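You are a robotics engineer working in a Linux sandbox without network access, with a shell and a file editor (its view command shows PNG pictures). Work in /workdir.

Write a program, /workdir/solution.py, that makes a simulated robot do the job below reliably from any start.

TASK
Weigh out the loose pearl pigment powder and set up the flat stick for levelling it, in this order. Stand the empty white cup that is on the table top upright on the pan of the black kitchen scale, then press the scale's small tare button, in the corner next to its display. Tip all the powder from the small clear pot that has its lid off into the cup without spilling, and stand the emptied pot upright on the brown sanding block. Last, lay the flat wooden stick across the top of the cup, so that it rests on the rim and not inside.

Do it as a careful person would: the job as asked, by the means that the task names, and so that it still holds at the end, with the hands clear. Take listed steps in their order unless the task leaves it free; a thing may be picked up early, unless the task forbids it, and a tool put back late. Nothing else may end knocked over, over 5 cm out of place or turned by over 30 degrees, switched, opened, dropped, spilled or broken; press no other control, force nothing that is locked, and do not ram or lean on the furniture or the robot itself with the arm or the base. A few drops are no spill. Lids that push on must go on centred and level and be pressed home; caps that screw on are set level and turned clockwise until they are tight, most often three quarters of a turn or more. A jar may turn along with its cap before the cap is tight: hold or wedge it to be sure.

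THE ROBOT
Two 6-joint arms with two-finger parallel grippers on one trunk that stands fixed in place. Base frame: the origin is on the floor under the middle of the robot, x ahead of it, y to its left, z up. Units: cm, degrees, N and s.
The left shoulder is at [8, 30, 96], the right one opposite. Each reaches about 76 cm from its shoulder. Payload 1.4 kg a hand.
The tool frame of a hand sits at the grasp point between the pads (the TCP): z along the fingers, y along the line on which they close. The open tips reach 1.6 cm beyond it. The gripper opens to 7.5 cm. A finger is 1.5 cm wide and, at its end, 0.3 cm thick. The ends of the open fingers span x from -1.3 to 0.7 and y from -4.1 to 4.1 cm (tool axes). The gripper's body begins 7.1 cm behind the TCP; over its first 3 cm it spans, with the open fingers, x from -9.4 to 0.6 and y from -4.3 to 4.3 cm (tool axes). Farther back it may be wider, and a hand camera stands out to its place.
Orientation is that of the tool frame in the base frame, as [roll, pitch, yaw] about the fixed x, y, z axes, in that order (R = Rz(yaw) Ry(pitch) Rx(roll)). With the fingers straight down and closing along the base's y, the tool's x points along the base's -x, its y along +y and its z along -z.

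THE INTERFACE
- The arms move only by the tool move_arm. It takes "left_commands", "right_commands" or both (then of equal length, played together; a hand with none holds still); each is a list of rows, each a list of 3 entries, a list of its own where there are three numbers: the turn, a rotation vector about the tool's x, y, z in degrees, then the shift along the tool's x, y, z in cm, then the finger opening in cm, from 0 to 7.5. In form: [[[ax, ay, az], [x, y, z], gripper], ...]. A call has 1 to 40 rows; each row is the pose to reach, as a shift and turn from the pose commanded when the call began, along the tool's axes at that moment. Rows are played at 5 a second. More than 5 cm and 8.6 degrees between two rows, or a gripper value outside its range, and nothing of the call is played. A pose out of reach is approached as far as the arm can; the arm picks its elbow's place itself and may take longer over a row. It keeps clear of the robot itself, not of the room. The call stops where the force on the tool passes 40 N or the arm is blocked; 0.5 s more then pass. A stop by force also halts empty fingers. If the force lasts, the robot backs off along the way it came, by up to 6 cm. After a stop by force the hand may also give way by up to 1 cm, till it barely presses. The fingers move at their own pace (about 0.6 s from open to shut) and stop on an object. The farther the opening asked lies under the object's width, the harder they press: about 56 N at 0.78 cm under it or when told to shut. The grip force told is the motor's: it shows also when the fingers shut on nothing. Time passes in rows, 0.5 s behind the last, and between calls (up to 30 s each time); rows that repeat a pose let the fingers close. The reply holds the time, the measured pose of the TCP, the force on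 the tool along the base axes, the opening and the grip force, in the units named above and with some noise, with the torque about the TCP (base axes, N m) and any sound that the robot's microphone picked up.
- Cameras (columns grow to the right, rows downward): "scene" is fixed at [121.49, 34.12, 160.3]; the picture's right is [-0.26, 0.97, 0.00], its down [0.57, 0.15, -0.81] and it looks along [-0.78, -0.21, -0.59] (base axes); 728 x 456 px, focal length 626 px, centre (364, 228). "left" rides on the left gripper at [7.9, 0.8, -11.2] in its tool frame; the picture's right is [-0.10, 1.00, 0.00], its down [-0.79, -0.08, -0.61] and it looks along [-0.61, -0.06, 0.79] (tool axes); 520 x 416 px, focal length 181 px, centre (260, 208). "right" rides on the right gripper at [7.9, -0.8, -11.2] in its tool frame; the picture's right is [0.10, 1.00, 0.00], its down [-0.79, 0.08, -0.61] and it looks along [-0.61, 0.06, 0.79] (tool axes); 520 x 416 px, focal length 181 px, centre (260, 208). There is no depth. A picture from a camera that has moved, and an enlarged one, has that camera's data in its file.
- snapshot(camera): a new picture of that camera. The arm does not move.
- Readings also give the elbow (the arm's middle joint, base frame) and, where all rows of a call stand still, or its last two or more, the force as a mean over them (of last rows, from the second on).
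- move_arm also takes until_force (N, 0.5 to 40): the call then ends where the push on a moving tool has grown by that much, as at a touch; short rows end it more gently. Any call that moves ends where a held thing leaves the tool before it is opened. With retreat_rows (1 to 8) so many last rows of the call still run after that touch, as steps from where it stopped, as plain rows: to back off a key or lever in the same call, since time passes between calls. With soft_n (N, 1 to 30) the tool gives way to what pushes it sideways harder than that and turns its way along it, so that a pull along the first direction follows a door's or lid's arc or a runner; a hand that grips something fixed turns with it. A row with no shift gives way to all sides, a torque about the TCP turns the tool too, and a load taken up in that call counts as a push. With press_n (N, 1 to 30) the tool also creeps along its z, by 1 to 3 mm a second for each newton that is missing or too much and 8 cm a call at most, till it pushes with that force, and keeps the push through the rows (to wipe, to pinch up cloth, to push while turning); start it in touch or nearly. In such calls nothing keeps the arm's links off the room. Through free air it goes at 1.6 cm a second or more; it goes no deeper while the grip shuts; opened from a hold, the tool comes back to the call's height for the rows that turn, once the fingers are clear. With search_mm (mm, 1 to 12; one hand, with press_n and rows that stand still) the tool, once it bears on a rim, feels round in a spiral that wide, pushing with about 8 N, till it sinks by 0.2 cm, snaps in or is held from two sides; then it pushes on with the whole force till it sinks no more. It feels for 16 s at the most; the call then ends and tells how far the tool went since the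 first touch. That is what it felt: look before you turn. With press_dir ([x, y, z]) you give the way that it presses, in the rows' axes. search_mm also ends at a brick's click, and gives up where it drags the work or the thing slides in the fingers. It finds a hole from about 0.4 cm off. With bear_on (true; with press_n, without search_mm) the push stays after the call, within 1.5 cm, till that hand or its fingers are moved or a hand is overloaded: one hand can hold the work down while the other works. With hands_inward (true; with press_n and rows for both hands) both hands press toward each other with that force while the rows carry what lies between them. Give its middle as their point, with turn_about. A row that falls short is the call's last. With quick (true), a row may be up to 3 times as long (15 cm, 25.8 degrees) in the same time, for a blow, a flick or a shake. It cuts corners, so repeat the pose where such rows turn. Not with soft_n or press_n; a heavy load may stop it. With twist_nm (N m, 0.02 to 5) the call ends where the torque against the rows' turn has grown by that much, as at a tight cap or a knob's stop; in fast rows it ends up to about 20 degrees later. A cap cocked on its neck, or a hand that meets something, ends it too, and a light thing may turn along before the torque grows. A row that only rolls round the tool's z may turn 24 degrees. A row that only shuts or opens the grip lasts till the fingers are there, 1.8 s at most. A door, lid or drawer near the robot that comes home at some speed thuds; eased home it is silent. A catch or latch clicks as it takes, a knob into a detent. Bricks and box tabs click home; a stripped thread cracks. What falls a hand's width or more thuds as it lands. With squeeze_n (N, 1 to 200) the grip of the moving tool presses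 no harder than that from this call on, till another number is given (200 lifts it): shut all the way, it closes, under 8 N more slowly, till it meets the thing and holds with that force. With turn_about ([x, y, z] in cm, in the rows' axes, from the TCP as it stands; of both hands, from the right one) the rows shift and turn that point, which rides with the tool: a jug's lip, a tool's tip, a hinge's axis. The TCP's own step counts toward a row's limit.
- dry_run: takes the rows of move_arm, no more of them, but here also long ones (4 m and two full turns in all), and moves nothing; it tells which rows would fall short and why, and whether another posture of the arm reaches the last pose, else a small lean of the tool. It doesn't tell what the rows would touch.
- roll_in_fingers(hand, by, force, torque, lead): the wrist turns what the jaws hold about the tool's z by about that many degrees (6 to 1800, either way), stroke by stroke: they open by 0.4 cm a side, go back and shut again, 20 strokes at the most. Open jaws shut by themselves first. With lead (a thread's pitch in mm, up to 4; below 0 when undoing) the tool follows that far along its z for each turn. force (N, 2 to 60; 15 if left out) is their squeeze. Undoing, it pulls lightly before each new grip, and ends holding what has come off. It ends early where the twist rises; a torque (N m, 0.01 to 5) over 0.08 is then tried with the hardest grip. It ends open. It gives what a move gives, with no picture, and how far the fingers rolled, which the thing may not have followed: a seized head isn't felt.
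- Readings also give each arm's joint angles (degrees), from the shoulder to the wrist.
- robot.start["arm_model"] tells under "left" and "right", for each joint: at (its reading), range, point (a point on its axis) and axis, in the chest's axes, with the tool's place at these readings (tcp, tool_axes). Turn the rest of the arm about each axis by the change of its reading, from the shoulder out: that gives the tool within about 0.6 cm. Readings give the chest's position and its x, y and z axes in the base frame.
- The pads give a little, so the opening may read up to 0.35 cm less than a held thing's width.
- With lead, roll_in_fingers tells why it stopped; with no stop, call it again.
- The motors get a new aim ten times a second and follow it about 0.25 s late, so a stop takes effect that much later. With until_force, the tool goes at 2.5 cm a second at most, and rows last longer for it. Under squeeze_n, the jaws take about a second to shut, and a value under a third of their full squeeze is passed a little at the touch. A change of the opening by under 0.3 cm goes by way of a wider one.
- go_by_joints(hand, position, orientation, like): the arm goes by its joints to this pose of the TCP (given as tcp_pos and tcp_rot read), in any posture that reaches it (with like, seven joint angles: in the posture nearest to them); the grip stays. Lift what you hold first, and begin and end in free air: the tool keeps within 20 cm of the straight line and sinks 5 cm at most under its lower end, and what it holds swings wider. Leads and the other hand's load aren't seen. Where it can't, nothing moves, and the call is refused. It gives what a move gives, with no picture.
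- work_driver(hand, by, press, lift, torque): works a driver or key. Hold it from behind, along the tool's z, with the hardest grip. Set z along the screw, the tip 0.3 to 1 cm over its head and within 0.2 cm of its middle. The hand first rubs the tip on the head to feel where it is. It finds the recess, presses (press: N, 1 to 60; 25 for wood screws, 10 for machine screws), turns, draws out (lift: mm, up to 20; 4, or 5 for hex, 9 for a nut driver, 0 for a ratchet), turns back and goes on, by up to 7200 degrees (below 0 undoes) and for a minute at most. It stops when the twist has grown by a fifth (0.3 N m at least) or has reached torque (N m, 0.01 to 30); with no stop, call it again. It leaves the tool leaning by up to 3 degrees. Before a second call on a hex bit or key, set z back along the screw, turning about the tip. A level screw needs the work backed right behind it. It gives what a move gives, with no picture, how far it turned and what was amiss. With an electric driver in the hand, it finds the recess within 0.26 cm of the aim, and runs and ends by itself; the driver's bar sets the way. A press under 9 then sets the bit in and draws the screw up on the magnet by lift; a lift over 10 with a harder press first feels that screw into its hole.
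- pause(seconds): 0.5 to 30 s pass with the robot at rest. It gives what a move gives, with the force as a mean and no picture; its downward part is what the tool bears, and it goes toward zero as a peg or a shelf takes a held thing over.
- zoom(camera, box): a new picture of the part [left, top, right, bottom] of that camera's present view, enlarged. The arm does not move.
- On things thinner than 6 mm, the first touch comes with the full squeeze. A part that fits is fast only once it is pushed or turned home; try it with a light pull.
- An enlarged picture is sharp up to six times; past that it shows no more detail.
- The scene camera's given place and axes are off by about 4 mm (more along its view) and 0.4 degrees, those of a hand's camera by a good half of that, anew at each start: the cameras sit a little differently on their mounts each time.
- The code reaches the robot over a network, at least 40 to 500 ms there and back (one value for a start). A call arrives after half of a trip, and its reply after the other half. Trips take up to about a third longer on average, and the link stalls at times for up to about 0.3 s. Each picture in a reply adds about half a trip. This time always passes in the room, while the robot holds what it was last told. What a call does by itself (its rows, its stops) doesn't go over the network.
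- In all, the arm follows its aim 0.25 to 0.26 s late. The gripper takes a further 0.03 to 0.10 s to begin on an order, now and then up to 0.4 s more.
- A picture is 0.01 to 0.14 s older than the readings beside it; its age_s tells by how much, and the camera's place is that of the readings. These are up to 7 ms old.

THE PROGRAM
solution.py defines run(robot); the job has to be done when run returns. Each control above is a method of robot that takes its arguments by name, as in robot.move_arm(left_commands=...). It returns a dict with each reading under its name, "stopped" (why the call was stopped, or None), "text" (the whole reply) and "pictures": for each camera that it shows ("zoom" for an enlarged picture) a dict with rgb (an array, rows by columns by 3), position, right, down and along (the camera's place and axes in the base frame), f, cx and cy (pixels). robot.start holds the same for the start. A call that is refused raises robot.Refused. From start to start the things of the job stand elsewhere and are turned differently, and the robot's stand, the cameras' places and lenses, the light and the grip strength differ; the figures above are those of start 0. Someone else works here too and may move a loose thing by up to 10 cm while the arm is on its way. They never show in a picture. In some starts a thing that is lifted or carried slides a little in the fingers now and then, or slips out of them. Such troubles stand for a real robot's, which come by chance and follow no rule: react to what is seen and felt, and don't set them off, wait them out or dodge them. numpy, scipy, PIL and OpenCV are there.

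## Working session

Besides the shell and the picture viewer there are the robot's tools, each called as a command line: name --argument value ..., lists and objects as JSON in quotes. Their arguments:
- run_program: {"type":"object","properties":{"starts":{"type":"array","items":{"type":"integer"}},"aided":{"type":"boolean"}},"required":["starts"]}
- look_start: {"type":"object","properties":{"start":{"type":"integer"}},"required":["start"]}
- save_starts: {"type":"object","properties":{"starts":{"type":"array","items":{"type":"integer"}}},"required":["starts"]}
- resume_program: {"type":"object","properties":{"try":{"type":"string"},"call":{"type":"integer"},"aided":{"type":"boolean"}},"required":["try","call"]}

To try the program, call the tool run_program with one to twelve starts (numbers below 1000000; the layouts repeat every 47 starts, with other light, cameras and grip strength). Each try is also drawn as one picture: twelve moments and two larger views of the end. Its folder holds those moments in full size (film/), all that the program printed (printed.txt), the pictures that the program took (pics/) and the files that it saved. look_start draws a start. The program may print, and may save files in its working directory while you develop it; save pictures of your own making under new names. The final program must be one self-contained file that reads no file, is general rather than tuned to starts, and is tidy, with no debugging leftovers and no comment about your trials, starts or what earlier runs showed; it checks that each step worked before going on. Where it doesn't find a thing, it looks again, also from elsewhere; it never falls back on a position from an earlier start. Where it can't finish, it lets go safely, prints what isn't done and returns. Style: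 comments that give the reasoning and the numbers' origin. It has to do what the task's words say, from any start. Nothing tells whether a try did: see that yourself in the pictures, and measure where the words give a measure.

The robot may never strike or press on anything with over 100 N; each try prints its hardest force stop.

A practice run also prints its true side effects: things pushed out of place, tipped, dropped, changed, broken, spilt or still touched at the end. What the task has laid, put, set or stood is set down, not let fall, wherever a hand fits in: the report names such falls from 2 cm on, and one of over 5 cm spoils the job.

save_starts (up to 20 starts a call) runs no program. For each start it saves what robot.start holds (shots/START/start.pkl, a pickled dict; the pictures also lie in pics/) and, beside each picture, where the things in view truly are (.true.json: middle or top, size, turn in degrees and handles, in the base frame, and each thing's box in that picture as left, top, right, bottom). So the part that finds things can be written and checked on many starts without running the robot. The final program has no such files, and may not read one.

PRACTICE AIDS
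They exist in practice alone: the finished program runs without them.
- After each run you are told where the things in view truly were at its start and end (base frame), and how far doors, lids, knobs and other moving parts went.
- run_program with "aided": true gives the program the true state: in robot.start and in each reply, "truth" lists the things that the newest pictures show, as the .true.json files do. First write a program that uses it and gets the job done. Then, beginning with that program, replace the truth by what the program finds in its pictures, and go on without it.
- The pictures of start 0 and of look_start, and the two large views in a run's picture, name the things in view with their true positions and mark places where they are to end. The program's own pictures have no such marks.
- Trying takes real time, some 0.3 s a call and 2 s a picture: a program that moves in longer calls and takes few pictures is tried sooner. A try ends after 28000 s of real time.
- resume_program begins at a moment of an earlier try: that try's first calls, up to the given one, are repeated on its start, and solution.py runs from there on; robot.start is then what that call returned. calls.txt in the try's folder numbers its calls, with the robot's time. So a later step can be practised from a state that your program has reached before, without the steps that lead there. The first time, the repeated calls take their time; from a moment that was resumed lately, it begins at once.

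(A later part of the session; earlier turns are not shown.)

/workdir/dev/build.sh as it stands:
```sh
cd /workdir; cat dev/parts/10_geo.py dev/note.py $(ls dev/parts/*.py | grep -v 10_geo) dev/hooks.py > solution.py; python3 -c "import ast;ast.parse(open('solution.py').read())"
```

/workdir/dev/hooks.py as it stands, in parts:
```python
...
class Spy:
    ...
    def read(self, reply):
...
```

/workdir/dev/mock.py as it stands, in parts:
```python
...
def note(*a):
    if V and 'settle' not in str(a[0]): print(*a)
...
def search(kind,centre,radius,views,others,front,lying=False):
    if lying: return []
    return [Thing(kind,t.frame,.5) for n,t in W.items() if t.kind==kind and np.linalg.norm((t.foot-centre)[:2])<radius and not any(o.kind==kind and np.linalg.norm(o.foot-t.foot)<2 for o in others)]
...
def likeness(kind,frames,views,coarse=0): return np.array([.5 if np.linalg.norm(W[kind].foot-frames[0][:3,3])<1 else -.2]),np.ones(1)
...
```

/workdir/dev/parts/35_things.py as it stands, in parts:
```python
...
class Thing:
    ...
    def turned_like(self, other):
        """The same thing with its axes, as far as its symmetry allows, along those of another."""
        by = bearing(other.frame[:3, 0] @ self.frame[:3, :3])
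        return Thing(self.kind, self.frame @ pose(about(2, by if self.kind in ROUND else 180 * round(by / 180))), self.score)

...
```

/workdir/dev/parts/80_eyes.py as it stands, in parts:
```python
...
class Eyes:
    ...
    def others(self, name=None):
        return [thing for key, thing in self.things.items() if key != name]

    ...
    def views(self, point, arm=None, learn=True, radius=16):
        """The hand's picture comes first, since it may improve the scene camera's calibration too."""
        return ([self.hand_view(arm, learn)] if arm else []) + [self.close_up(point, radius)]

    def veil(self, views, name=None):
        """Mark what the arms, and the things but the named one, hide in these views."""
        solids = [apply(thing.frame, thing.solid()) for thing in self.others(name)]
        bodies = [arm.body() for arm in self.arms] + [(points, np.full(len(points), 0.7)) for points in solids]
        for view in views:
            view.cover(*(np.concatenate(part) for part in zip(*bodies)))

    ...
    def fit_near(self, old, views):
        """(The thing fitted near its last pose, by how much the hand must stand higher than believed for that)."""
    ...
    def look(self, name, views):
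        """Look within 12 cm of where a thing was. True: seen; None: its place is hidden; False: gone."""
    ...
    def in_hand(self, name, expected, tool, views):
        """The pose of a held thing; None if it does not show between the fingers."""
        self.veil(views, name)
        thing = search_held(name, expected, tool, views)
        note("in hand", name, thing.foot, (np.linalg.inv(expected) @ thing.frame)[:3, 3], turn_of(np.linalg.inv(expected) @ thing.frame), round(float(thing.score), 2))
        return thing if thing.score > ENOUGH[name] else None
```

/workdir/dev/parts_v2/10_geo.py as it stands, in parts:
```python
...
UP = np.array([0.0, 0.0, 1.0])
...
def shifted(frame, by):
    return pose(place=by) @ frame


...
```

```bash
cd /workdir && cat dev/parts/40_plan* dev/parts/42_pour* dev/parts/80_eyes*
```

```text
def clearance(points, radii, things, weight=1.0):
    """Least distance, for each set of balls, to the things and the bench."""
    least = np.minimum(points[..., 2] - BENCH, FAR - points[..., 0])
    for thing in things:
        least = np.minimum(least, thing.distance(points))
    return ((least - radii) * weight).min(-1)


def rate(arm, frames, gap, things):
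    """(room in the reach, clearance) of tool poses of any leading shape."""
    flat = frames.reshape(-1, 4, 4)
    ease, clear = arm.ease(flat), np.full(len(flat), -9.0)
    if (ease > 0).any():
        points, radii = arm.balls(flat[ease > 0], gap)
        clear[ease > 0] = clearance(points, radii, things, weight=np.where(radii < 0.5, 2.2, 1))
    return ease.reshape(frames.shape[:-2]), clear.reshape(frames.shape[:-2])


def cost_of(arm, ways, gap, things, want=2.0, need=0.4):
    """Cost of each way (n, m, 4, 4): infinite if out of reach or too tight."""
    ease, clear = (a.min(-1) for a in rate(arm, ways, gap, things))
    cost = 3 * np.clip(1 - ease, 0, 1) ** 2 + 10 * np.clip((want - clear) / (want - need), 0, 1) ** 2
    return np.where((ease > 0.1) & (clear > need), cost, np.inf)


def route(arm, goal, things):
    """Joint readings that take the empty hand to a pose clear of everything."""
    start, end = arm.q, arm.readings_for(goal)
    random = np.random.default_rng(0)
    middle = start + np.multiply.outer([1 / 3, 2 / 3], end - start)
    t = np.linspace(0, 1, 13)[1:, None]
    ends = clearance(*arm.balls(arm.true_pose(np.array([start, end])), arm.grip), things)
    best = None
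    for spread in (0, 8, 16, 30):
        vias = (middle + spread * random.normal(size=(120 if spread else 1, 2, 6))).clip(arm.low + 4, arm.high - 4)
        vias[..., 2] = vias[..., 2].clip(min(50, start[2], end[2]))
        keys = np.concatenate([np.broadcast_to(start, (len(vias), 1, 6)), vias, np.broadcast_to(end, (len(vias), 1, 6))], 1)
        ways = (keys[:, :-1, None] + t * np.diff(keys, axis=1)[:, :, None]).reshape(len(vias), -1, 6)
        frames = arm.true_pose(ways.reshape(-1, 6))
        clear = clearance(*arm.balls(frames, arm.grip), things).reshape(len(vias), -1)
        places = frames[:, :3, 3].reshape(len(vias), -1, 3)
        from_start = np.linalg.norm(places - arm.now[:3, 3], axis=2)
        to_end = np.linalg.norm(places - goal[:3, 3], axis=2)
        wanted = np.minimum(3.5, np.minimum(ends[0] + 0.15 * from_start, ends[1] + 0.15 * to_end))
        lack = (wanted - clear).clip(0).max(1)
        cost = 100 * lack + np.linalg.norm(np.diff(keys, axis=1), axis=2).sum(1) / 3
        k = cost.argmin()
        if best is None or cost[k] < best[0]:
            best = cost[k], lack[k], clear[k].min(), ways[k]
        if best[1] < 0.3:
            break
    note("route", arm.side, np.array(best[:3]), ends)
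    if best[2] < min(0.8, ends.min() - 0.2):
        raise Trouble("no clear way for the %s arm" % arm.side)
    way = best[3]
    return np.vstack([thinned(arm, way[:-2]), way[-3] + np.outer([0.4, 0.7, 0.9, 1, 1, 1], way[-1] - way[-3])])


def thinned(arm, joints):
    """Drop the joint steps that are much shorter than a row."""
    frames, keep, last = arm.forward(joints), [], arm.forward(arm.q)
    for k, frame in enumerate(frames):
        if len(line(last, frame, 1.5)) > 1 or k == len(frames) - 1:
            keep.append(k)
            last = frame
    return joints[keep]


class Grip:
    """Ways of holding a thing. `ways` are tool poses in its frame, from the grip back to a stand-off."""

    def __init__(self, use):
        self.sink = 0
        if use == "cup":
            side, pitch = grid([-1, 1], np.arange(30, 81, 2.5)).T
            holds = pose(about(0, -side * 6) @ pointing(0 * pitch, pitch),
                         np.stack([0 * side, 4.1 * side, 9.5 - np.interp(pitch, [45, 70], [1.3, 0.7])], 1))
            away = np.multiply.outer([0, 1.5, 3, 4.5], (-0.4, 0, 1))
            self.cost, self.opening, self.squeeze, self.held = pitch / 4, 3.0, 20, (0.15, 1.2)
        elif use == "pour":
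            pitch = np.array([90.0, 82, 75])
            holds = pose(pointing(0 * pitch, pitch), (-0.4, 0, 1.8))
            away = np.array([(0, 0, 0), (-2, 0, 0.5), (-4, 0, 1.5), (-6, 0, 3)])
            self.cost, self.opening, self.squeeze, self.held = 0 * pitch, 7.5, 25, (4.3, 6.0)
        elif use == "pot":
            pitch = np.arange(30, 66, 2.5)
            holds = pose(pointing(0 * pitch, pitch), (-0.5, 0, 2.3))
            away = np.multiply.outer([0, 1.5, 3, 4.5], (-0.7, 0, 1))
            self.cost, self.opening, self.squeeze, self.held = abs(pitch - 50) / 10, 7.5, 25, (4.3, 6.0)
        elif use == "pot on its side":
            pitch = np.arange(-60, 111, 10.0)
            axes = pointing(0 * pitch, pitch)
            holds = pose(axes, 2.0 * UP - 0.3 * axes[:, :, 2])
            away = axes[:, None, :, 2] * np.array([0, -1.5, -3.5, -5.5])[:, None]
            self.cost, self.opening, self.squeeze, self.held = abs(pitch - 60) / 60, 7.0, 25, (4.3, 6.0)
        elif use == "pot by its rim":
            side, pitch = grid([-1, 1], np.arange(20, 66, 5)).T
            axes = pointing(0 * pitch, pitch)
            holds = pose(axes, np.outer(side, (0, 2.35, 0)) + (0.2, 0, 3.2) - axes @ (0.7, 0, 1.6))
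            away = np.multiply.outer([0, 1.5, 3, 4.5], (-0.4, 0, 1))
            self.cost, self.opening, self.squeeze, self.held = pitch / 10, 2.0, 20, (0.05, 1.2)
        elif use == "stick by its edges":
            along, pitch = grid([0, -1.5, 1.5], np.arange(10, 71, 10)).T
            axes = pointing(0 * pitch, pitch)
            holds = pose(axes, np.outer(along, (1, 0, 0)) + 0.3 * UP - axes @ (0.7, 0, 1.6))
            away = np.multiply.outer([0, 1.5, 3, 4.5], (-0.4, 0, 1))
            self.cost, self.opening, self.squeeze, self.held = abs(along) + abs(pitch - 30) / 20, 4.5, 20, (1.8, 2.9)
            self.sink = 0.6
        else:
            yaw, roll = grid(np.arange(-90, 91, 15), [-90, 90]).T
            holds = pose(pointing(yaw, 90 + 0 * yaw, roll), (-8.3, 0, 0.3))
            away = np.array([0, -1.5, -3.5, -5.5])[:, None] * heading(yaw)[:, None] + np.multiply.outer([0, 0, 0.3, 2], UP)
            self.cost, self.opening, self.squeeze, self.held = abs(yaw) / 90, 3.0, 20, (-1, 0.6)
        self.ways = shifted(holds[:, None], away)

    def holds(self, gap):
        return self.held[0] < gap < self.held[1]


def level_under(thing, things):
    """The height of the bench, or of what stands on it, below a thing."""
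    return max([BENCH] + [t.top[2] for t in things if t.distance(thing.foot * (1, 1, 0) + t.top[2] * UP) < 1])


def plan_carry(arm, thing, grip, hold, goal, things):
    """(cost, tool poses) that lift a held thing, swing it round the arm's base and bring it down to `goal`."""
    plans = [(np.inf, None)]
    a, b = thing.frame @ hold, goal @ hold
    for rise in (1.8, 3.5, 5.5, 8, 11, 15):
        level = max(level_under(thing, things), goal[2, 3]) + rise
        tops = [shifted(a, (level - thing.foot[2]) * UP), shifted(b, (level - goal[2, 3]) * UP)]
        swings = [bearing(top[:3, 3] - arm.base) for top in tops]
        n = int(np.linalg.norm((b - a)[:3, 3]) / 1.5 + np.linalg.norm(turn_of(np.linalg.inv(a) @ b)) / 6) + 2
        if thing.lies:
            tops[0][:3, :3] = about(2, swings[0] - swings[1]) @ b[:3, :3]
        unswung = [pose(about(2, -swing)) @ shifted(top, -arm.base) for top, swing in zip(tops, swings)]
        over = pose(about(2, np.linspace(*swings, n + 1)[1:]), arm.base) @ blend(*unswung, n)
        way = np.concatenate([line(a, tops[0]), over, line(tops[1], shifted(b, 1.5 * UP))])
        cost = cost_of(arm, way[None], np.mean(grip.held), things)[0]
        if np.isfinite(cost):
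            clear, slid = (clearance(apply(poses @ np.linalg.inv(hold), thing.solid(1.5)), 0, things)
                           for poses in (way, shifted(over, -2.2 * UP)))
            wanted = np.minimum(1.3, 0.4 * np.linalg.norm(way[:, None, :3, 3] - [a[:3, 3], b[:3, 3]], axis=2).min(1))
            cost += rise / 2 + 20 * (wanted - clear).clip(0).max() + 3 * max(0, 1.3 - slid.min())
            plans.append((cost if clear.min() > -0.2 else np.inf, np.concatenate([line(a, tops[0]), over])))
    return min(plans, key=lambda plan: plan[0])


def plan_put(arm, thing, grip, way, spot, things):
    """(cost, carry, tool poses from the release back) to stand a held thing upright on a spot."""
    yaws = np.arange(-180, 180, 10) + thing.yaw
    goals = pose(about(2, yaws), spot)
    puts = goals[:, None] @ way
    costs = cost_of(arm, puts, grip.opening, things) + abs(yaws - thing.yaw) / 90
    plans = [(np.inf, None, None)]
    for k in np.argsort(costs)[:min(4, np.isfinite(costs).sum())]:
        cost, carry = plan_carry(arm, thing, grip, way[0], goals[k], things)
        plans.append((costs[k] + cost, carry, puts[k]))
    return min(plans, key=lambda plan: plan[0])


def plan_take(arms, thing, uses, things, then):
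    """(arm, the thing's turn, grip, way) for the first of these uses that works; `then` prices what follows."""
    frames = thing.frame @ pose(about(2, np.arange(-180, 180, 10 if thing.kind in ROUND else 180)))
    plans = []
    for grip in map(Grip, uses):
        picks = frames[:, None, None] @ grip.ways
        for arm in arms:
            costs = cost_of(arm, picks, grip.opening, things) + grip.cost + np.linalg.norm(thing.foot - arm.base) / 15
            costs += abs(wrap(bearing(picks[..., 0, :3, 2]) - bearing(thing.foot - arm.base))) / 90
            for j, way in enumerate(grip.ways):
                i = costs[:, j].argmin()
                if np.isfinite(costs[i, j]):
                    turned = Thing(thing.kind, frames[i])
                    plans.append((costs[i, j] + then(arm, turned, grip, way), arm, turned, grip, way))
        if any(np.isfinite(plan[0]) for plan in plans):
            break
    return cheapest(plans, "no arm can both take the %s and bring it where it is to go" % thing.kind)


def cheapest(plans, complaint):
    plans = [p for p in plans if np.isfinite(p[0])]
    if not plans:
        raise Trouble(complaint)
    best = min(plans, key=lambda p: p[0])
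    note("plan", best[0], best[1].side, "of", len(plans))
    return best[1:]


def plan_press(arms, button, things):
    plans = []
    for arm in arms:
        yaw, pitch = grid(np.arange(-90, 91, 10) + bearing(button - arm.base), np.arange(0, 46, 5)).T
        axes = pointing(yaw, pitch)
        tips = pose(axes, button - axes @ np.array([0.2, 0, 1.6]))
        ways = shifted(tips[:, None], np.multiply.outer([0, 1, 2.5, 4], UP))
        cost = cost_of(arm, ways, 0.0, things, want=1.7, need=1.0)
        cost = cost + abs(pitch - 10) / 10 + abs(yaw - bearing(button - arm.base)) / 60
        plans.append((cost.min(), arm, ways[cost.argmin()]))
    return cheapest(plans, "no arm can reach the tare button")

MOUTH = 2.45


def tipped(cup, tilt, side, yaw, height):
    """Pot poses with the lowest point of the lip `height` over the cup's rim."""
    axes = about(2, yaw) @ turn(tilt[..., None] * heading(side + 90))
    lip = (axes @ (MOUTH * heading(side) + SIZES["pot"][2] * UP)[..., None])[..., 0]
    short = np.interp(tilt, [110, 180], [0.7, MOUTH])
    height = np.maximum(height, 1.8 + 4.4 * np.cos(np.radians(tilt)))
    spout = cup.top + height[..., None] * UP - short[..., None] * heading(yaw + side)
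    return pose(axes, spout - lip), spout


def plan_pour(arm, hold, cup, things):
    """(cost, tool poses 10 degrees apart) from upright beside the cup to as near upside down as the arm can."""
    tilts, sides = np.arange(0, 171, 10.0), np.arange(-75, 76, 7.5)
    yaws = np.arange(-120, 121, 10.0) + bearing(cup.foot - arm.base)
    cells = grid(tilts, sides, yaws)
    cost, heights = np.full(len(cells), np.inf), np.zeros(len(cells))
    for height in (2.0, 3.0, 4.0, 5.0, 6.5):
        todo = np.flatnonzero(cost > 0.25 * height)
        pots, spouts = tipped(cup, *cells[todo].T, height)
        ease = arm.ease(pots @ hold)
        todo, pots, spouts, ease = (a[ease > 0.3] for a in (todo, pots, spouts, ease))
        if not len(todo):
            continue
        points, radii = arm.balls(pots @ hold, 5.4)
        clear = clearance(points, radii, things)
        offset = points - spouts[:, None]
        stream = (np.hypot(np.hypot(offset[..., 0], offset[..., 1]), offset[..., 2].clip(0) * 3) - radii).min(1)
        flowing = cells[todo, 0] >= 70
        here = (0.25 * height + 2 * np.clip(2 - clear, 0, 2) ** 2 + np.clip(1 - ease, 0, 1)
                + flowing * 2 * np.clip(2.0 - stream, 0, 2) ** 2)
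        here[(clear < 1.0) | (flowing & (stream < 1.0))] = np.inf
        better = here < cost[todo]
        cost[todo[better]], heights[todo[better]] = here[better], height
    poses = tipped(cup, *cells.T, heights)[0] @ hold
    joints = arm.inverse(poses)[0].reshape(len(tilts), -1, 6)
    cost, poses = cost.reshape(len(tilts), -1), poses.reshape(len(tilts), -1, 4, 4)
    turns = cells[:cost.shape[1], 1:]
    apart = abs(turns[:, None] - turns).max(2) > 20
    totals, came = [cost[0]], []
    for k in range(1, len(tilts)):
        options = np.where(apart, np.inf, totals[-1][:, None] + cdist(joints[k - 1], joints[k], "sqeuclidean") / 400)
        totals.append(cost[k] + options.min(0))
        came.append(options.argmin(0))
    worth = [total.min() - 0.7 * tilt for total, tilt in zip(totals, tilts)]
    last = int(np.argmin(worth))
    if tilts[last] < 130 or np.isinf(worth[last]):
        return np.inf, None
    chain = [totals[last].argmin()]
    for options in came[:last][::-1]:
        chain.append(options[chain[-1]])
    return worth[last], poses[np.arange(last + 1), chain[::-1]]


MIDDLE = np.array([55.0, 0, BENCH])


class Eyes:
    """Keeps `things`, the last seen pose of everything on the bench."""

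    def __init__(self, robot, arms):
        self.robot, self.arms, self.things = robot, arms, {}
        self.cal = Calibration(arms)
        self.size = np.array(robot.start["pictures"]["scene"]["rgb"].shape[1::-1] * 2)

    def others(self, name=None):
        return [thing for key, thing in self.things.items() if key != name]

    def zoom(self, box):
        return self.robot.zoom(camera="scene", box=[float(b) for b in box])["pictures"]["zoom"]

    def scene_view(self, picture):
        return View(picture, lambda given: given @ self.cal.scene)

    def whole(self):
        return self.scene_view(mosaic([self.zoom(self.size * [i, j, i + 1, j + 1] / 2) for j in (0, 1) for i in (0, 1)]))

    def close_up(self, point, radius):
        whole = self.scene_view(self.robot.start["pictures"]["scene"])
        pixel, depth = whole.project(point)
        half = radius * whole.lens[0, 0] / depth
        pixel = pixel.clip(0, self.size[:2])
        return self.scene_view(self.zoom(np.clip(np.r_[pixel - half, pixel + half], 0, self.size)))

    def hand_view(self, arm, learn=True):
        picture = self.robot.snapshot(camera=arm.side)["pictures"][arm.side]
        seat = np.linalg.inv(arm.forward(arm.q))
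        view = View(picture, lambda given: arm.now @ seat @ given @ arm.mount, arm)
        self.veil([view])
        if learn and self.cal.add(arm, view) and self.cal.count(arm) >= 3:
            self.cal.solve()
            view.frame = arm.now @ seat @ view.given @ arm.mount
        return view

    def views(self, point, arm=None, learn=True, radius=16):
        """The hand's picture comes first, since it may improve the scene camera's calibration too."""
        return ([self.hand_view(arm, learn)] if arm else []) + [self.close_up(point, radius)]

    def veil(self, views, name=None):
        """Mark what the arms, and the things but the named one, hide in these views."""
        solids = [apply(thing.frame, thing.solid()) for thing in self.others(name)]
        bodies = [arm.body() for arm in self.arms] + [(points, np.full(len(points), 0.7)) for points in solids]
        for view in views:
            view.cover(*(np.concatenate(part) for part in zip(*bodies)))

    def chart(self, view):
        self.veil([view])
        self.cal.map = BenchMap(view)

    def seek(self, name, views, centre=MIDDLE, radius=75, strayed=False):
        """Search these views for a thing; True if it is there. One that has strayed may lie, and must show plainly."""
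        kind, old = name.split()[0], self.things.get(name)
        self.veil(views, name)
        where = centre, radius, views, self.others(name), self.cal.map.front
        found = search(kind, *where)[:1]
        if strayed and kind in LYING:
            found += search(kind, *where, lying=True)[:1]
        note("seek", name, [(t.foot, round(float(t.score), 2), t.lies) for t in found])
        found = [thing for thing in found if thing.score > max(ENOUGH[kind], SURE * strayed)]
        if found:
            best = max(found, key=lambda thing: thing.score - 0.05 * thing.lies)
            self.things[name] = best.turned_like(old) if old else best
        return bool(found)

    def fit_near(self, old, views):
        """(The thing fitted near its last pose, by how much the hand must stand higher than believed for that)."""
        hand, believed, fits = views[0], views[0].frame, []
        for rise in np.arange(-3, 4) * 0.22 if hand.arm else [0.0]:
            hand.frame = shifted(believed, rise * UP)
            fits.append((refine(old.kind, old.frame, views, [0, 0, 1.5 * (old.kind not in ROUND) + 4 * old.lies, 0.3, 0.3, 0]), rise))
        hand.frame = believed
        return max(fits, key=lambda fit: fit[0].score - 0.2 * fit[1] ** 2)

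    def look(self, name, views):
        """Look within 12 cm of where a thing was. True: seen; None: its place is hidden; False: gone."""
        old = self.things[name]
        self.veil(views, name)
        near, rise = self.fit_near(old, views)
        for far in search(old.kind, old.foot, 12, views, self.others(name), self.cal.map.front, old.lies)[:1]:
            far, far_rise = self.fit_near(far.turned_like(old), views)
            note("far", name, far.foot, round(float(far.score), 2), "near", round(float(near.score), 2))
            if far.score > max(SURE, near.score + 0.08):
                near, rise = far, far_rise
        note("look", name, near.foot, round(float(near.score), 2), "rise", rise)
        if near.score < ENOUGH[old.kind]:
            return None if likeness(old.kind, old.frame[None], views)[1][0] < 0.45 else False
        self.things[name] = near
        if views[0].arm:
            views[0].arm.rise += rise
            views[0].frame = shifted(views[0].frame, rise * UP)
        return True

    def in_hand(self, name, expected, tool, views):
        """The pose of a held thing; None if it does not show between the fingers."""
        self.veil(views, name)
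        thing = search_held(name, expected, tool, views)
        note("in hand", name, thing.foot, (np.linalg.inv(expected) @ thing.frame)[:3, 3], turn_of(np.linalg.inv(expected) @ thing.frame), round(float(thing.score), 2))
        return thing if thing.score > ENOUGH[name] else None
```

```bash
cd /workdir && cat dev/parts/90_job*
```

```text
USES = {"cup": ["cup"], "pot": ["pot", "pot on its side", "pot by its rim"], "stick": ["stick", "stick by its edges"]}
PARK = np.array([75.0, -25, 95, 70, 90, 0])


class Job:
    def __init__(self, robot):
        self.arms = [Arm(robot, side) for side in ("left", "right")]
        self.eyes = Eyes(robot, self.arms)
        self.things, self.others = self.eyes.things, self.eyes.others
        self.arm = self.name = self.grip = self.way = self.first_way = self.home = None
        self.faint, self.tipped, self.emptied = set(), False, False

    def parked(self, arm):
        return PARK * [arm.out * arm.axes[0, 2], 1, 1, 1, 1, 1]

    def move(self, arm, goal):
        arm.rise = 0.0
        if not play({arm: route(arm, goal, self.others())}):
            raise Trouble("the %s arm was stopped on its way" % arm.side)

    def park(self, arms):
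        for arm in arms:
            if abs(arm.q - self.parked(arm)).max() > 10:
                self.move(arm, arm.true_pose(self.parked(arm)))

    def travel(self, arm, goal):
        self.park([other for other in self.arms if other is not arm])
        self.move(arm, goal)

    def wake(self):
        play({arm: arm.readings_for(line(arm.now, shifted(arm.now, max(0.0, 101 - arm.now[2, 3]) * UP), 2.5)) for arm in self.arms})
        folded = {arm: np.r_[arm.q[0], PARK[1:]] for arm in self.arms}
        play({arm: thinned(arm, np.r_[np.linspace(arm.q, q, 30), np.linspace(q, self.parked(arm), 30)]) for arm, q in folded.items()})

    def overhead(self, arm, places):
        """Hand pictures from above the bench."""
        middle = bearing(self.things["scale"].foot - arm.base) * 0.8 if "scale" in self.things else -20 * arm.out
        for swing, distance, yaw, roll in places:
            goals = (arm.polar(middle + swing, distance, 113, pitch, yaw, roll) for pitch in range(10, 90, 5))
            self.travel(arm, next(goal for goal in goals if arm.ease(goal) > 1.2))
            yield self.eyes.hand_view(arm)

    def prepare(self):
        self.wake()
        whole = self.eyes.whole()
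        self.eyes.chart(whole)
        for name in ("tin 1", "tin 2", "cup", "scale", "stick", "block", "lid", "pot"):
            self.eyes.seek(name, [whole])
        self.eyes.chart(whole)
        for arm in self.arms:
            list(self.overhead(arm, [(0, 36, 0, 0), (-12, 44, -30, -70), (-10, 60, 0, -85), (-8, 38, -35, 20),
                                     (10, 38, 35, -20), (12, 44, 30, 70), (0, 60, 0, 85)]))
            if self.eyes.cal.count(arm) < 3:
                raise Trouble("the %s hand's camera cannot be matched to the bench" % arm.side)
        self.park(self.arms)
        whole.frame = whole.given @ self.eyes.cal.scene
        for name, thing in list(self.things.items()):
            self.eyes.seek(name, [whole], thing.foot, 3)
        for name in ("cup", "scale", "stick", "block", "pot"):
            if name not in self.things:
                self.find(name)

    def find(self, name):
        """Look all over the bench with the arms out of the way, then from above with each hand."""
        self.park(self.arms)
        if name in self.things and self.eyes.look(name, self.eyes.views(self.things[name].top)):
            return
        if self.eyes.seek(name, [self.eyes.whole()], strayed=True):
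            return
        for arm in self.arms:
            for view in self.overhead(arm, [(0, 36, 0, 0), (0, 58, 0, 0), (30 * arm.out, 48, 0, 0)]):
                if self.eyes.seek(name, [view], arm.now[:3, 3], 35, strayed=True):
                    return
        raise Trouble("the %s is nowhere to be seen" % name)

    def see(self, name, arm=None):
        if not self.eyes.look(name, self.eyes.views(self.things[name].top, arm, learn=False)):
            self.find(name)
        return self.things[name]

    def still_there(self, name, views):
        """True: a thing is within 1.5 cm of where it was; False: it is seen elsewhere; None: it is missing."""
        old = self.things[name]
        if self.eyes.look(name, views) is False and name not in self.faint:
            return None
        return bool(self.things[name].shift_from(old) < 1.5)

    def find_missing(self, name):
        """If a thing that did not show from close by has not moved, only the close view was poor."""
        old = self.things[name]
        self.find(name)
        if self.things[name].shift_from(old) < 1:
            self.faint.add(name)

    def take(self, name, uses, then):
        """Pick a thing up and lift it a little."""
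        for _ in range(7):
            arm, self.things[name], grip, way = plan_take(self.arms, self.things[name], uses, self.others(name), then)
            if abs(arm.gap - grip.opening) > 0.3:
                arm.fingers(grip.opening, 2)
            self.travel(arm, self.things[name].frame @ way[-1])
            there = self.still_there(name, self.eyes.views(self.things[name].top, arm))
            if there:
                arm.go(*(self.things[name].frame @ way[:0:-1]))
                arm.go(self.things[name].frame @ way[0], step=0.5, within=0.2)
                there = self.still_there(name, self.eyes.views(self.things[name].top, arm, learn=False))
                if there and arm.settle(self.things[name].frame @ way[0], 0.35) and self.lift(arm, name, grip, way):
                    self.faint.discard(name)
                    return
                self.withdraw(arm, grip, way)
                self.see(name, arm)
            elif there is None:
                self.find_missing(name)
        raise Trouble("the %s could not be picked up" % name)

    def lift(self, arm, name, grip, way):
        """Shut the fingers and lift; True if the thing came along."""
        thing = self.things[name]
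        if grip.sink:
            arm.go(shifted(arm.now, -grip.sink * UP), step=0.2)
        arm.fingers(0, 5, grip.squeeze, 3)
        note("gap", arm.gap)
        if not grip.holds(arm.gap):
            return False
        self.arm, self.name, self.grip = arm, name, grip
        self.home = np.r_[thing.foot[:2], level_under(thing, self.others(name))] if thing.lies else thing.foot
        self.way = self.first_way = regripped(way, np.linalg.inv(thing.frame) @ arm.now)
        self.carry(line(arm.now, shifted(arm.now, 2 * UP), 0.6))
        views = self.eyes.views(thing.top, arm, learn=False)
        seen = self.feel(views)
        left = likeness(thing.kind, thing.frame[None], views)[0][0]
        note("left behind", left)
        stayed = left > max(ENOUGH[thing.kind], seen)
        if not stayed and not slid(self.first_way, self.way):
            return True
        self.name, self.things[name] = None, thing
        arm.go(thing.frame @ (way if stayed else self.way)[0], step=0.6)
        return False

    def feel(self, views):
        """Update the pose of the held thing and the grip on it; returns how well it shows."""
        expected = Thing(self.name, self.arm.now @ np.linalg.inv(self.way[0]), -1)
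        thing = self.things[self.name] = self.eyes.in_hand(self.name, expected.frame, self.arm.now, views) or expected
        self.way = regripped(self.way, np.linalg.inv(thing.frame) @ self.arm.now)
        return thing.score

    def carry(self, poses):
        done = self.arm.follow(poses)
        self.things[self.name] = Thing(self.name, self.arm.now @ np.linalg.inv(self.way[0]))
        if "left the tool" in self.arm.reply["text"] or not self.grip.holds(self.arm.gap):
            raise Lost()
        if not done:
            raise Hindered()

    def withdraw(self, arm, grip, way):
        """Open and go back the way the hand came to a thing."""
        if arm.grip != grip.opening:
            arm.fingers(grip.opening, 2, steps=4)
        arm.go(*(arm.now @ np.linalg.inv(way[0]) @ way[1:]), step=0.8)

    def plan_release(self, spot):
        """(carry, tool poses from the release back) for the held thing."""
        level = regripped(self.first_way, pose(self.first_way[0, :3, :3], self.way[0, :3, 3]))
        for way, rise in ((self.way, 0), (level, 0), (level, 0.7), (level, 1.4)):
            thing = Thing(self.name, self.arm.now @ np.linalg.inv(way[0]))
            _, carry, release = plan_put(self.arm, thing, self.grip, way, spot + rise * UP, self.others(self.name))
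            if carry is not None:
                note("release", way is level, rise)
                return carry, release, Thing(self.name, pose((release[0] @ np.linalg.inv(way[0]))[:3, :3], spot))
        raise Hindered()

    def put(self, spot, target=None):
        """Stand the held thing on `spot()`, a place that belongs to the thing named `target`."""
        arm, name, there = self.arm, self.name, False
        for _ in range(5):
            carry, release, thing = self.plan_release(spot())
            if there:
                break
            self.carry(carry)
            views = self.eyes.views((spot() + self.things[name].top) / 2, arm, radius=18)
            there = target is None or self.arrived(target, views)
            self.feel(views)
        else:
            raise Hindered()
        goal, above = (shifted(release[0], height * UP) for height in (0.2, 1.4))
        if np.linalg.norm(turn_of(np.linalg.inv(goal) @ arm.now)) > 15:
            self.carry(carry)
        self.carry(line(arm.now, above))
        arm.settle(above, 0.4)
        arm.go(goal, step=0.35, within=0.3)
        self.name, self.things[name] = None, thing
        self.withdraw(arm, self.grip, release)

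    def arrived(self, target, views):
        there = self.still_there(target, views)
        if there is None:
            raise Hindered(target)
        return there

    def recover(self):
        """After a slip: open, rise clear and find the thing again."""
        name, self.name = self.name, None
        note("LOST", name, self.arm.reply["stopped"], self.arm.gap)
        self.arm.fingers(self.grip.opening, 2)
        self.withdraw(self.arm, self.grip, self.way)
        del self.things[name]
        self.find(name)

    def put_back(self):
        try:
            self.put(lambda: self.home)
        except Hindered:
            raise Trouble("the %s cannot be put back" % self.name)

    def attempt(self, step, complaint):
        """Repeat a step that takes a thing and stands it down until it reports success."""
        for _ in range(5):
            try:
                try:
                    if step():
                        return
                except Hindered as missing:
                    note("HINDERED", missing.args)
                    self.put_back()
                    for name in missing.args:
                        self.find_missing(name)
            except Lost:
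                self.recover()
        raise Trouble(complaint)

    def bring(self, name, target, point, done):
        """Move a thing to a point of another one, until `done(thing, target)` shows."""
        def spot():
            return self.things[target].at(point)

        def then(arm, thing, grip, way):
            return plan_put(arm, thing, grip, way, spot(), self.others(name))[0]

        def step():
            if target == "block" and self.things[name].lies:
                self.raise_pot()
            self.take(name, USES[name], then)
            self.put(spot, target)
            return done(self.see(name, self.arm), self.things[target])

        self.attempt(step, "the %s does not stay on the %s" % (name, target))

    def raise_pot(self):
        """Stand a pot that is down on the bench on a free tin, where the hand has room below it."""
        tins = [name for name, tin in self.things.items() if tin.kind == "tin" and tin.distance(self.things["stick"].foot) > 2]
        if not tins:
            raise Trouble("there is nothing high to stand the pot on")
        self.bring("pot", tins[0], (0, 0, SIZES["tin"][2]), pot_on)

    def place_cup(self):
        self.bring("cup", "scale", PAN, lambda cup, scale: cup_on_pan(cup, scale, 2.0))

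    def restore_cup(self):
        """Stand the cup on the pan again if it or the scale has been moved; True if that was needed."""
        if cup_on_pan(self.things["cup"], self.things["scale"]) or cup_on_pan(self.things["cup"], self.see("scale")):
            return False
        self.place_cup()
        return True

    def tare(self):
        for depth in (0.6, 0.8, 1.0, 1.2, 1.2):
            self.restore_cup()
            button = self.things["scale"].at(BUTTON)
            arm, way = plan_press(self.arms, button, self.others("scale"))
            if arm.grip:
                arm.fingers(0, 4, 10)
            self.travel(arm, way[-1])
            views = self.eyes.views(self.things["scale"].top, arm)
            there = {name: self.still_there(name, views) for name in ("scale", "cup")}
            for name in there:
                if there[name] is None:
                    self.find_missing(name)
            if not all(there.values()):
                continue
            way = shifted(way, self.things["scale"].at(BUTTON) - button)
            arm.go(way[1], step=0.8, within=0.2)
            arm.go(shifted(way[0], -depth * UP), step=0.3)
            clicked = "click" in arm.reply["text"]
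            note("pressed", (arm.now - way[0])[:3, 3], clicked)
            arm.go(way[-1])
            if clicked or "click" in arm.reply["text"]:
                return
        raise Trouble("the tare button gave no click")

    def plan_tipping(self, arm, pot, grip, way):
        cost, poses = plan_pour(arm, way[0], self.things["cup"], self.others("pot"))
        if poses is None:
            return cost, None, None
        more, carry = plan_carry(arm, pot, grip, way[0], shifted(poses[0] @ np.linalg.inv(way[0]), -1.8 * UP), self.others("pot"))
        return cost + more, carry, poses

    def tip(self):
        """Take the pot, turn it upside down over the cup and stand it back."""
        if self.restore_cup() and not self.tipped:
            self.tare()
        if self.things["pot"].foot[2] < BENCH + 8:
            self.raise_pot()
        self.take("pot", ["pour"], lambda *plan: self.plan_tipping(*plan)[0])
        there = False
        for _ in range(5):
            _, carry, poses = self.plan_tipping(self.arm, self.things["pot"], self.grip, self.way)
            if carry is None or slid(self.first_way, self.way) or not cup_on_pan(self.things["cup"], self.things["scale"]):
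                raise Hindered()
            if there:
                break
            self.carry(carry)
            views = self.eyes.views(self.things["cup"].top, self.arm)
            there = self.arrived("cup", views)
            self.feel(views)
        else:
            raise Hindered()
        self.tipped = True
        self.carry(np.concatenate([line(self.arm.now, poses[0]), poses[1:8]] + [blend(a, b, 3) for a, b in zip(poses[7:], poses[8:])]))
        self.carry(poses[[-2, -3, -2, -1, -1] * 2])
        self.feel(self.eyes.views(self.things["cup"].top, self.arm, False, 12))
        self.emptied = upside_down_over(self.things["pot"], self.things["cup"])
        note("tipped", len(poses) * 10 - 10, (self.arm.now - poses[-1])[:3, 3], self.emptied)
        self.carry(poses[::-1])
        self.put_back()
        self.see("pot", self.arm)
        return self.emptied

    def pour(self):
        self.attempt(lambda: self.emptied or self.tip(), "the pot could not be emptied")

    def place_pot(self):
        self.bring("pot", "block", (0, 0, SIZES["block"][2]), pot_on)

    def place_stick(self):
        self.restore_cup()
        self.bring("stick", "cup", (0, 0, SIZES["cup"][2]), stick_on_rim)

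    def finish(self):
        """With the hands clear, look at everything once more and put right what has not held."""
        for _ in range(3):
            self.park(self.arms)
            scale, cup, block, pot, stick = (self.see(name) for name in ("scale", "cup", "block", "pot", "stick"))
            if not pot_on(pot, block):
                self.place_pot()
            elif not stick_on_rim(stick, cup):
                self.place_stick()
            elif cup_on_pan(cup, scale, 4.0):
                return
        raise Trouble("the things do not stay as they were set")

    def give_up(self):
        """Set down whatever is held, where it came from or else right below, and clear the hands."""
        try:
            if self.name:
                try:
                    self.put_back()
                except Trouble:
                    thing = self.things[self.name]
                    lowest = apply(thing.frame, thing.solid())[:, 2].min()
                    self.arm.go(shifted(self.arm.now, (level_under(thing, self.others(self.name)) + 0.2 - lowest) * UP), step=0.5)
                    self.withdraw(self.arm, self.grip, self.way)
        except Lost:
            self.withdraw(self.arm, self.grip, self.way)
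        self.park(self.arms)


def regripped(way, hold):
    """The same way back from another hold on the thing."""
    return shifted(hold, (way - way[0])[:, :3, 3])


def slid(old, new):
    change = np.linalg.inv(old[0]) @ new[0]
    return np.linalg.norm(change[:3, 3]) > 1.2 or np.linalg.norm(turn_of(change)) > 15


def cup_on_pan(cup, scale, within=3.0):
    return not cup.lies and np.linalg.norm(cup.foot - scale.at(PAN)) < within


def upside_down_over(pot, cup):
    return pot.frame[2, 2] < -0.7 and np.linalg.norm((pot.top - cup.top)[:2]) < 2.5


def pot_on(pot, stand):
    room = (stand.size[0] - 3, stand.size[1] - 1.9, 0.5)
    return not pot.lies and (abs((pot.foot - stand.top) @ stand.frame[:3, :3]) < room).all()


def stick_on_rim(stick, cup):
    return (abs((cup.top - stick.foot) @ stick.frame[:3, :3]) < (2.5, 1.5, 0.5)).all()


def run(robot):
    job = Job(robot)
    steps = [("finding the things", job.prepare), ("standing the cup on the scale", job.place_cup),
             ("pressing tare", job.tare), ("tipping the powder into the cup", job.pour),
             ("standing the pot on the block", job.place_pot), ("laying the stick across the cup", job.place_stick),
             ("the last check", job.finish)]
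    for k, (_, step) in enumerate(steps):
        try:
            step()
        except (Trouble, robot.Refused) as reason:
            print("Stopped: %s. Not done: %s." % (reason, ", ".join(what for what, _ in steps[k:])))
            note(traceback.format_exc())
            try:
                job.give_up()
            except (Trouble, robot.Refused) as reason:
                print("The hands could not be cleared: %s." % reason)
            return
    print("Done: the powder is in the tared cup, the pot is on the block and the stick lies across the rim.")
```

```bash
cd /workdir && cat dev/hooks.py dev/note.py dev/force.py dev/mock.py; cat dev/rep.py; cat dev/t17.py
```

```text
import pickle, zlib, traceback, time
class Spy:
    KIND = {'mixing cup':'cup','pearl pigment pot':'pot','gloss paint tin':'tin','sanding block':'block','stir stick':'stick','kitchen scale':'scale','lid':'lid'}
    def __init__(self, robot):
        self.robot, self.start, self.truth, self.n, self.clock, self.Refused = robot, robot.start, {}, 0, 0, robot.Refused
        self.read(robot.start)
    def read(self, reply):
        self.clock = reply.get("clock", self.clock)
        if "heard" in reply["text"]: note("  ", reply["text"][reply["text"].index("heard"):][:80])
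        for t in reply.get("truth") or []:
            k = self.KIND.get(t["name"])
            if not k or t["centre"][0] > 88: continue
            if k == "tin": k += "L" if t["centre"][1] > self.truth.get("scale", [[0, 10]])[0][1] else "R"
            new = (np.array(t["centre"]), t["foot_top_z"], t["yaw"], t["tilt"])
            if k in self.truth and k[:3] != "tin" and (np.linalg.norm(new[0] - self.truth[k][0]) > 0.15 or abs(new[3] - self.truth[k][3]) > 1):
                note("    TRUTH", k, *new)
            self.truth[k] = new
    def __getattr__(self, name):
        def call(**k):
            self.n += 1
            r = getattr(self.robot, name)(**k); self.read(r); return r
        return call
def hook():
    seek, in_hand, look = Eyes.seek, Eyes.in_hand, Eyes.look
    count = [0]
    def dump(self, what, name, views, args):
        count[0] += 1
        if what == "seek" and count[0] <= 16 and name != "pot": return count[0]
        spy = self.robot; t = self.things.get(name)
        V = [(v.rgb, v.frame, v.lens, np.float16(v.depth)) for v in views]
        open("look%03d.pkl" % count[0], "wb").write(zlib.compress(pickle.dumps((what, name, V, args, {n: (x.kind, x.frame) for n, x in self.things.items()}, spy.truth)), 1))
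        return count[0]
    def err(self, name, t):
        T = self.robot.truth.get(name)
        return (t.foot + t.top) / 2 - T[0] if T and t else ""
    def seek2(self, name, views, *a, **k):
        r = seek(self, name, views, *a, **k)
        note("     #%d call %d t=%.0f err" % (dump(self, "seek", name, views, a), self.robot.n, self.robot.clock), err(self, name, self.things.get(name)))
        return r
    def look2(self, name, views):
        old = self.things[name].frame
        r = look(self, name, views)
        note("     #%d call %d t=%.0f %s err" % (dump(self, "seek", name, views, (old[:3, 3], 12, old)), self.robot.n, self.robot.clock, r), err(self, name, self.things.get(name)))
        return r
    Eyes.look = look2
    def in_hand2(self, name, expected, tool, views):
        r = in_hand(self, name, expected, tool, views)
        note("     #%d call %d t=%.0f err" % (dump(self, "hand", name, views, (expected, r and r.frame, tool)), self.robot.n, self.robot.clock), err(self, name, r), "expected err", err(self, name, Thing(name, expected)))
        return r
    Eyes.seek, Eyes.in_hand = seek2, in_hand2
hook()
_run = run
def run(robot):
    try:
        _run(Spy(robot))
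    except Exception:
        note(traceback.format_exc()); print(traceback.format_exc()[-300:])
    note("END cpu", time.process_time(), "MB", __import__("resource").getrusage(0).ru_maxrss // 1000)

np.set_printoptions(linewidth=220, suppress=True, precision=2)
def note(*a):
    with open("log.txt", "a") as f:
        print(*a, file=f)
# usage: force.py START:KIND:FRACTION ...  -> appends a forced-drop hook to solution.py (development only)
import sys,json
S={}
for a in sys.argv[1:]:
    s,k,f=a.split(':')
    t=[t for t in json.load(open(f'/workdir/shots/{int(s)%47}/pics/000_scene.true.json'))['things'] if t['name']=='mixing cup'][0]
    S[tuple(t['centre'][:2])]=(k,float(f))
open('/workdir/solution.py','a').write('''

FORCE = %r
def force():
    carry, init = Job.carry, Job.__init__
    def init2(self, robot):
        init(self, robot)
        c = robot.truth["cup"][0][:2]
        self.force = next((v for k, v in FORCE.items() if np.linalg.norm(c - k) < 0.3), None)
        note("FORCE", self.force)
    def carry2(self, poses):
        if self.force and len(poses) > 8:
            k, f = self.force
            if k == self.name or (self.name == "pot" and (k == "full" or k == "empty" and self.emptied and abs(self.way[0][2, 2]) > 0.35)):
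                self.force = None
                carry(self, poses[:int(f * len(poses))])
                self.arm.fingers(self.grip.opening, 2)
                self.arm.fingers(0, 3, 20)
                raise Lost()
        carry(self, poses)
    Job.carry, Job.__init__ = carry2, init2
force()
'''%S)
# kinematic mock with true-state perception: tests the flow only.  usage: mock.py start [event]
import sys,os,traceback
exec(open('/workdir/dev/load.py').read()); exec(compile(open('/workdir/dev/parts/90_job.py').read(),'90_job.py','exec'))
V=os.environ.get('V')
def note(*a):
    if V and 'settle' not in str(a[0]): print(*a)
s=int(sys.argv[1]); event=sys.argv[2] if len(sys.argv)>2 else ''
arms,W=world(s); W['tin 1']=W.pop('tinL'); W['tin 2']=W.pop('tinR'); A={a.side:a for a in arms}
class Refused(Exception): pass
class Robot:
    Refused=Refused
    start=arms[0].robot.start; t=0; pics=0; calls=0; held=None; done=False; low=9
    T={a.side:a.now for a in arms}; gap={'left':7.5,'right':7.5}
    def reply(s,stopped=None,text=''):
        r=dict(s.start,stopped=stopped,text=text,clock=s.t)
        for k,T in s.T.items():
            r[k+'_tcp_pos']=T[:3,3]; r[k+'_tcp_rot']=Rotation.from_matrix(T[:3,:3]).as_euler('xyz',degrees=True); q=np.zeros(7); q[JOINTS]=A[k].inverse(T)[0]; r[k+'_joint angles']=q; r[k+'_finger_gap']=s.gap[k]
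        return r
    def drop(s):
        t=W[s.held[0]]; z=max([BENCH]+[o.top[2] for n,o in W.items() if o is not t and o.top[2]<t.foot[2]+.3 and o.distance(t.foot*(1,1,0)+(o.top[2]-.05)*UP)<0])
        print('  release',s.held[0],t.foot,'fall %.1f'%(t.foot[2]-z)); W[s.held[0]]=Thing(t.kind,pose(about(2,t.yaw),(*t.foot[:2],z))); s.held=None
    def move_arm(s,left_commands=None,right_commands=None,**o):
        s.calls+=1; text=''
        for k,C in (('left',left_commands),('right',right_commands)):
            if not C: continue
            assert len(C)<=40; T0=s.T[k]; s.t+=(len(C)*.2+.7)/(2 if left_commands and right_commands else 1)
            for r,p,g in C:
                T=T0@pose(turn(r),p); d=np.linalg.inv(s.T[k])@T; assert np.linalg.norm(d[:3,3])<=5 and np.linalg.norm(turn_of(d))<=8.6
                if A[k].ease(T)<-.7: print('  out of reach',k,A[k].ease(T),T[:3,3])
                s.T[k]=T
                if s.held and s.held[1]==k:
                    W[s.held[0]]=Thing(s.held[0],T@s.held[2])
                    if g>s.gap[k]+.2: s.drop(); s.gap[k]=g
                    elif event=='slip'+s.held[0] and not s.done and np.linalg.norm(T[:3,3]-s.held[3])>float(sys.argv[3]): s.done=True; s.drop(); s.gap[k]=0; return s.reply('left the tool','left the tool')
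                else:
                    if g==0 and s.gap[k]>0:
                        for n,w in (('cup',.5),('pot',5.3),('stick',0.02)):
                            if W[n].distance(T[:3,3])<.6: s.held=(n,k,np.linalg.inv(T)@W[n].frame,T[:3,3]); g=w
                    s.gap[k]=g
                if event.startswith('move') and not s.done and s.calls>20 and np.linalg.norm(T[:3,3]-W[event[4:]].top)<20:
                    s.done=True; W[event[4:]]=Thing(event[4:],shifted(W[event[4:]].frame,np.array(eval(sys.argv[3]))))
                if np.linalg.norm(apply(T,[(.2,0,1.6)])[0]-W['scale'].at(BUTTON))<.5: text='heard: click'
                if s.calls>2:
                    c=clearance(*A[k].balls(T,s.gap[k]),[t for n,t in W.items() if t.distance(T[:3,3])>2.5 and not(s.held and s.held[0]==n)]); s.low=min(s.low,c)
        return s.reply(text=text)
    def zoom(s,camera,box): s.pics+=1; assert min(box)>=0; return {'pictures':{'zoom':s.start['pictures']['scene']}}
    def snapshot(s,camera): s.pics+=1; return {'pictures':{camera:s.start['pictures'][camera]}}
def search(kind,centre,radius,views,others,front,lying=False):
    if lying: return []
    return [Thing(kind,t.frame,.5) for n,t in W.items() if t.kind==kind and np.linalg.norm((t.foot-centre)[:2])<radius and not any(o.kind==kind and np.linalg.norm(o.foot-t.foot)<2 for o in others)]
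def refine(kind,frame,views,spread): return Thing(kind,W[kind].frame,.5 if np.linalg.norm(W[kind].foot-frame[:3,3])<1 else -1).turned_like(Thing(kind,frame))
def search_held(kind,frame,tool,views): return Thing(kind,pose(frame[:3,:3],W[kind].foot),.5 if np.linalg.norm(W[kind].foot-frame[:3,3])<4 else -1)
def likeness(kind,frames,views,coarse=0): return np.array([.5 if np.linalg.norm(W[kind].foot-frames[0][:3,3])<1 else -.2]),np.ones(1)
Calibration.add=lambda *a:True; Calibration.count=lambda *a:5; Calibration.solve=lambda *a:0
class BenchMap:
    front=30
    def __init__(s,v): pass
View.cover=lambda *a:0
R=Robot(); run(R); print(s,event,'t %.0f calls %d pics %d least %.1f'%(R.t,R.calls,R.pics,R.low),cup_on_pan(W['cup'],W['scale']),pot_on(W['pot'],W['block']),stick_on_rim(W['stick'],W['cup']))
# short report of a batch: odd events, big in-hand changes, weak looks
import sys,glob,re,numpy as np
for f in sorted(glob.glob(f'/workdir/runs/{sys.argv[1]}_*/log.txt')):
    L=open(f).read().split('\n'); out=[]; gaps=[]
    for i,l in enumerate(L):
        nxt=L[i+1].strip() if i+1<len(L) else ''
        if l.startswith('gap'): gaps.append(l.split()[1])
        if l.startswith('in hand'):
            v=[np.array(x.split(),float) for x in re.findall(r'\[([^\]]*)\]',l)]
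            if (np.linalg.norm(v[1])>(1.0 if 'cup' not in l else 2.2)) or np.linalg.norm(v[2])>11 or 'err  expected' in nxt: out.append(l+' '+nxt)
        if l.startswith('look') and ' True err' not in nxt: out.append(l+' '+nxt)
        if re.match('HINDERED|LOST|stopped|Traceback|release True|release False [^0]|.*Trouble:',l) or re.search('TRUTH (block|scale|lid)',l): out.append(l)
        if l.startswith('tipped'): gaps.append('tip'+l.split()[1]+l.split()[-1][0])
        if l.startswith('pressed'): gaps.append('press'+l.split()[-1][0])
    print('==',f.split('/')[-2],' '.join(gaps))
    for l in out: print('   ',re.sub(r' +',' ',l).replace('array','')[:200])
# replay every look with the present look(); with 'moved', the prior is displaced by 3..10 cm
exec(open('/workdir/dev/dl.py').read().split("if __name__")[0])
class A: rise=0.
class M: front=33
rows=[]; moved='moved' in sys.argv; rng=np.random.default_rng(1)
for f in sorted(glob.glob('/workdir/runs/%s_*/look*.pkl'%sys.argv[1])):
    r=f.split('/')[-2]; n=int(f[-7:-4])
    what,name,views,args,things,tr=dumped(r,n)
    if what!='seek' or len(args)!=3 or args[1]!=12: continue
    was=old=Thing(name.split()[0],args[2])
    if old.lies or name not in tr or tr[name][3]>20 or np.linalg.norm((old.foot+old.top)/2-tr[name][0])>2: continue
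    if moved: old=Thing(old.kind,shifted(old.frame@pose(about(2,rng.normal()*10)),rng.uniform(2,4 if old.foot[2]>98 else 10)*heading(rng.uniform(0,360))))
    E=Eyes.__new__(Eyes); E.things=dict(things); E.things[name]=old; E.veil=lambda *a:0; E.cal=A(); E.cal.map=M
    for v in views: v.arm=A() if v.arm else None
    near,rise=E.fit_near(old,views); b=views[0].frame; views[0].frame=shifted(b,rise*UP); outline=likeness(old.kind,near.frame[None],views,colours=False)[0][0]; views[0].frame=b
    res=E.look(name,views); t=E.things[name]; e=t.turned_like(was).shift_from(was)
    rows.append((name,near.score,outline,res is True and e<1.2))
    if not rows[-1][3]: print(r,n,name,res,'near %.2f outline %.2f err %.1f'%(near.score,outline,e),len(views))
for name in ('cup','pot','stick','scale','block'):
    R=np.array([r[1:] for r in rows if r[0]==name]); P=[50,90,100] if moved else [0,10,50]
    print(name,len(R),'near',np.percentile(R[:,0],P),'outline',np.percentile(R[:,1],P),'right %.2f'%R[:,2].mean())
```

```bash
cd /workdir && python3 - <<'E'
p='dev/parts/80_eyes.py'; s=open(p).read()
old=s[s.index("    def look(self, name, views):"):s.index("    def in_hand(")]
new='''    def look(self, name, views):
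        """Look within 12 cm of where a thing was. True: seen; None: its place is hidden; False: gone."""
        old, believed = self.things[name], views[0].frame
        self.veil(views, name)
        thing, rise = self.fit_near(old, views)
        for far in search(old.kind, old.foot, 12, views, self.others(name), self.cal.map.front, old.lies)[:1]:
            far, far_rise = self.fit_near(far.turned_like(old), views)
            note("far", name, far.foot, round(float(far.score), 2), "near", round(float(thing.score), 2))
            if far.score > max(min(SURE, ENOUGH[old.kind] + 0.1), thing.score + 0.08):
                thing, rise = far, far_rise
        views[0].frame = shifted(believed, rise * UP)
        (outline,), (shown,) = likeness(old.kind, thing.frame[None], views, colours=False)
        note("look", name, thing.foot, round(float(thing.score), 2), "outline", round(float(outline), 2), "rise", rise)
        if thing.score < ENOUGH[old.kind] and (outline < 0.3 or old.kind == "pot"):
            views[0].frame = believed
            return None if shown < 0.45 else False
        self.things[name] = thing
        if views[0].arm:
            views[0].arm.rise += rise
        return True

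'''
open(p,'w').write(s.replace(old,new))
p='dev/mock.py'; s=open(p).read()
s=s.replace("def likeness(kind,frames,views,coarse=0):","def likeness(kind,frames,views,coarse=0,colours=True):")
open(p,'w').write(s)
E
sh dev/build.sh; (time python3 dev/t17.py 018) 2>&1 | tail -20 & (python3 dev/t17.py 019 2>&1 | tail -20 > /tmp/t19.txt; ) ; wait; cat /tmp/t19.txt
```

```text
018_start10 17 cup False near 0.14 outline 0.14 err 0.0 2
cup 57 near [0.1  0.3  0.38] outline [0.14 0.33 0.41] right 0.98
pot 54 near [0.06 0.19 0.28] outline [0.32 0.37 0.4 ] right 1.00
stick 27 near [0.42 0.46 0.55] outline [0.44 0.49 0.56] right 1.00
scale 27 near [0.21 0.31 0.41] outline [0.41 0.43 0.47] right 1.00
block 14 near [0.23 0.3  0.36] outline [0.31 0.32 0.38] right 1.00

real	2m39.171s
user	2m37.302s
sys	0m0.789s
cup 44 near [0.28 0.33 0.37] outline [0.3  0.34 0.41] right 1.00
pot 37 near [0.07 0.19 0.27] outline [0.32 0.35 0.4 ] right 1.00
stick 10 near [0.46 0.48 0.55] outline [0.48 0.5  0.57] right 1.00
scale 19 near [0.23 0.28 0.38] outline [0.43 0.44 0.48] right 1.00
block 5 near [0.27 0.3  0.35] outline [0.34 0.36 0.39] right 1.00
```

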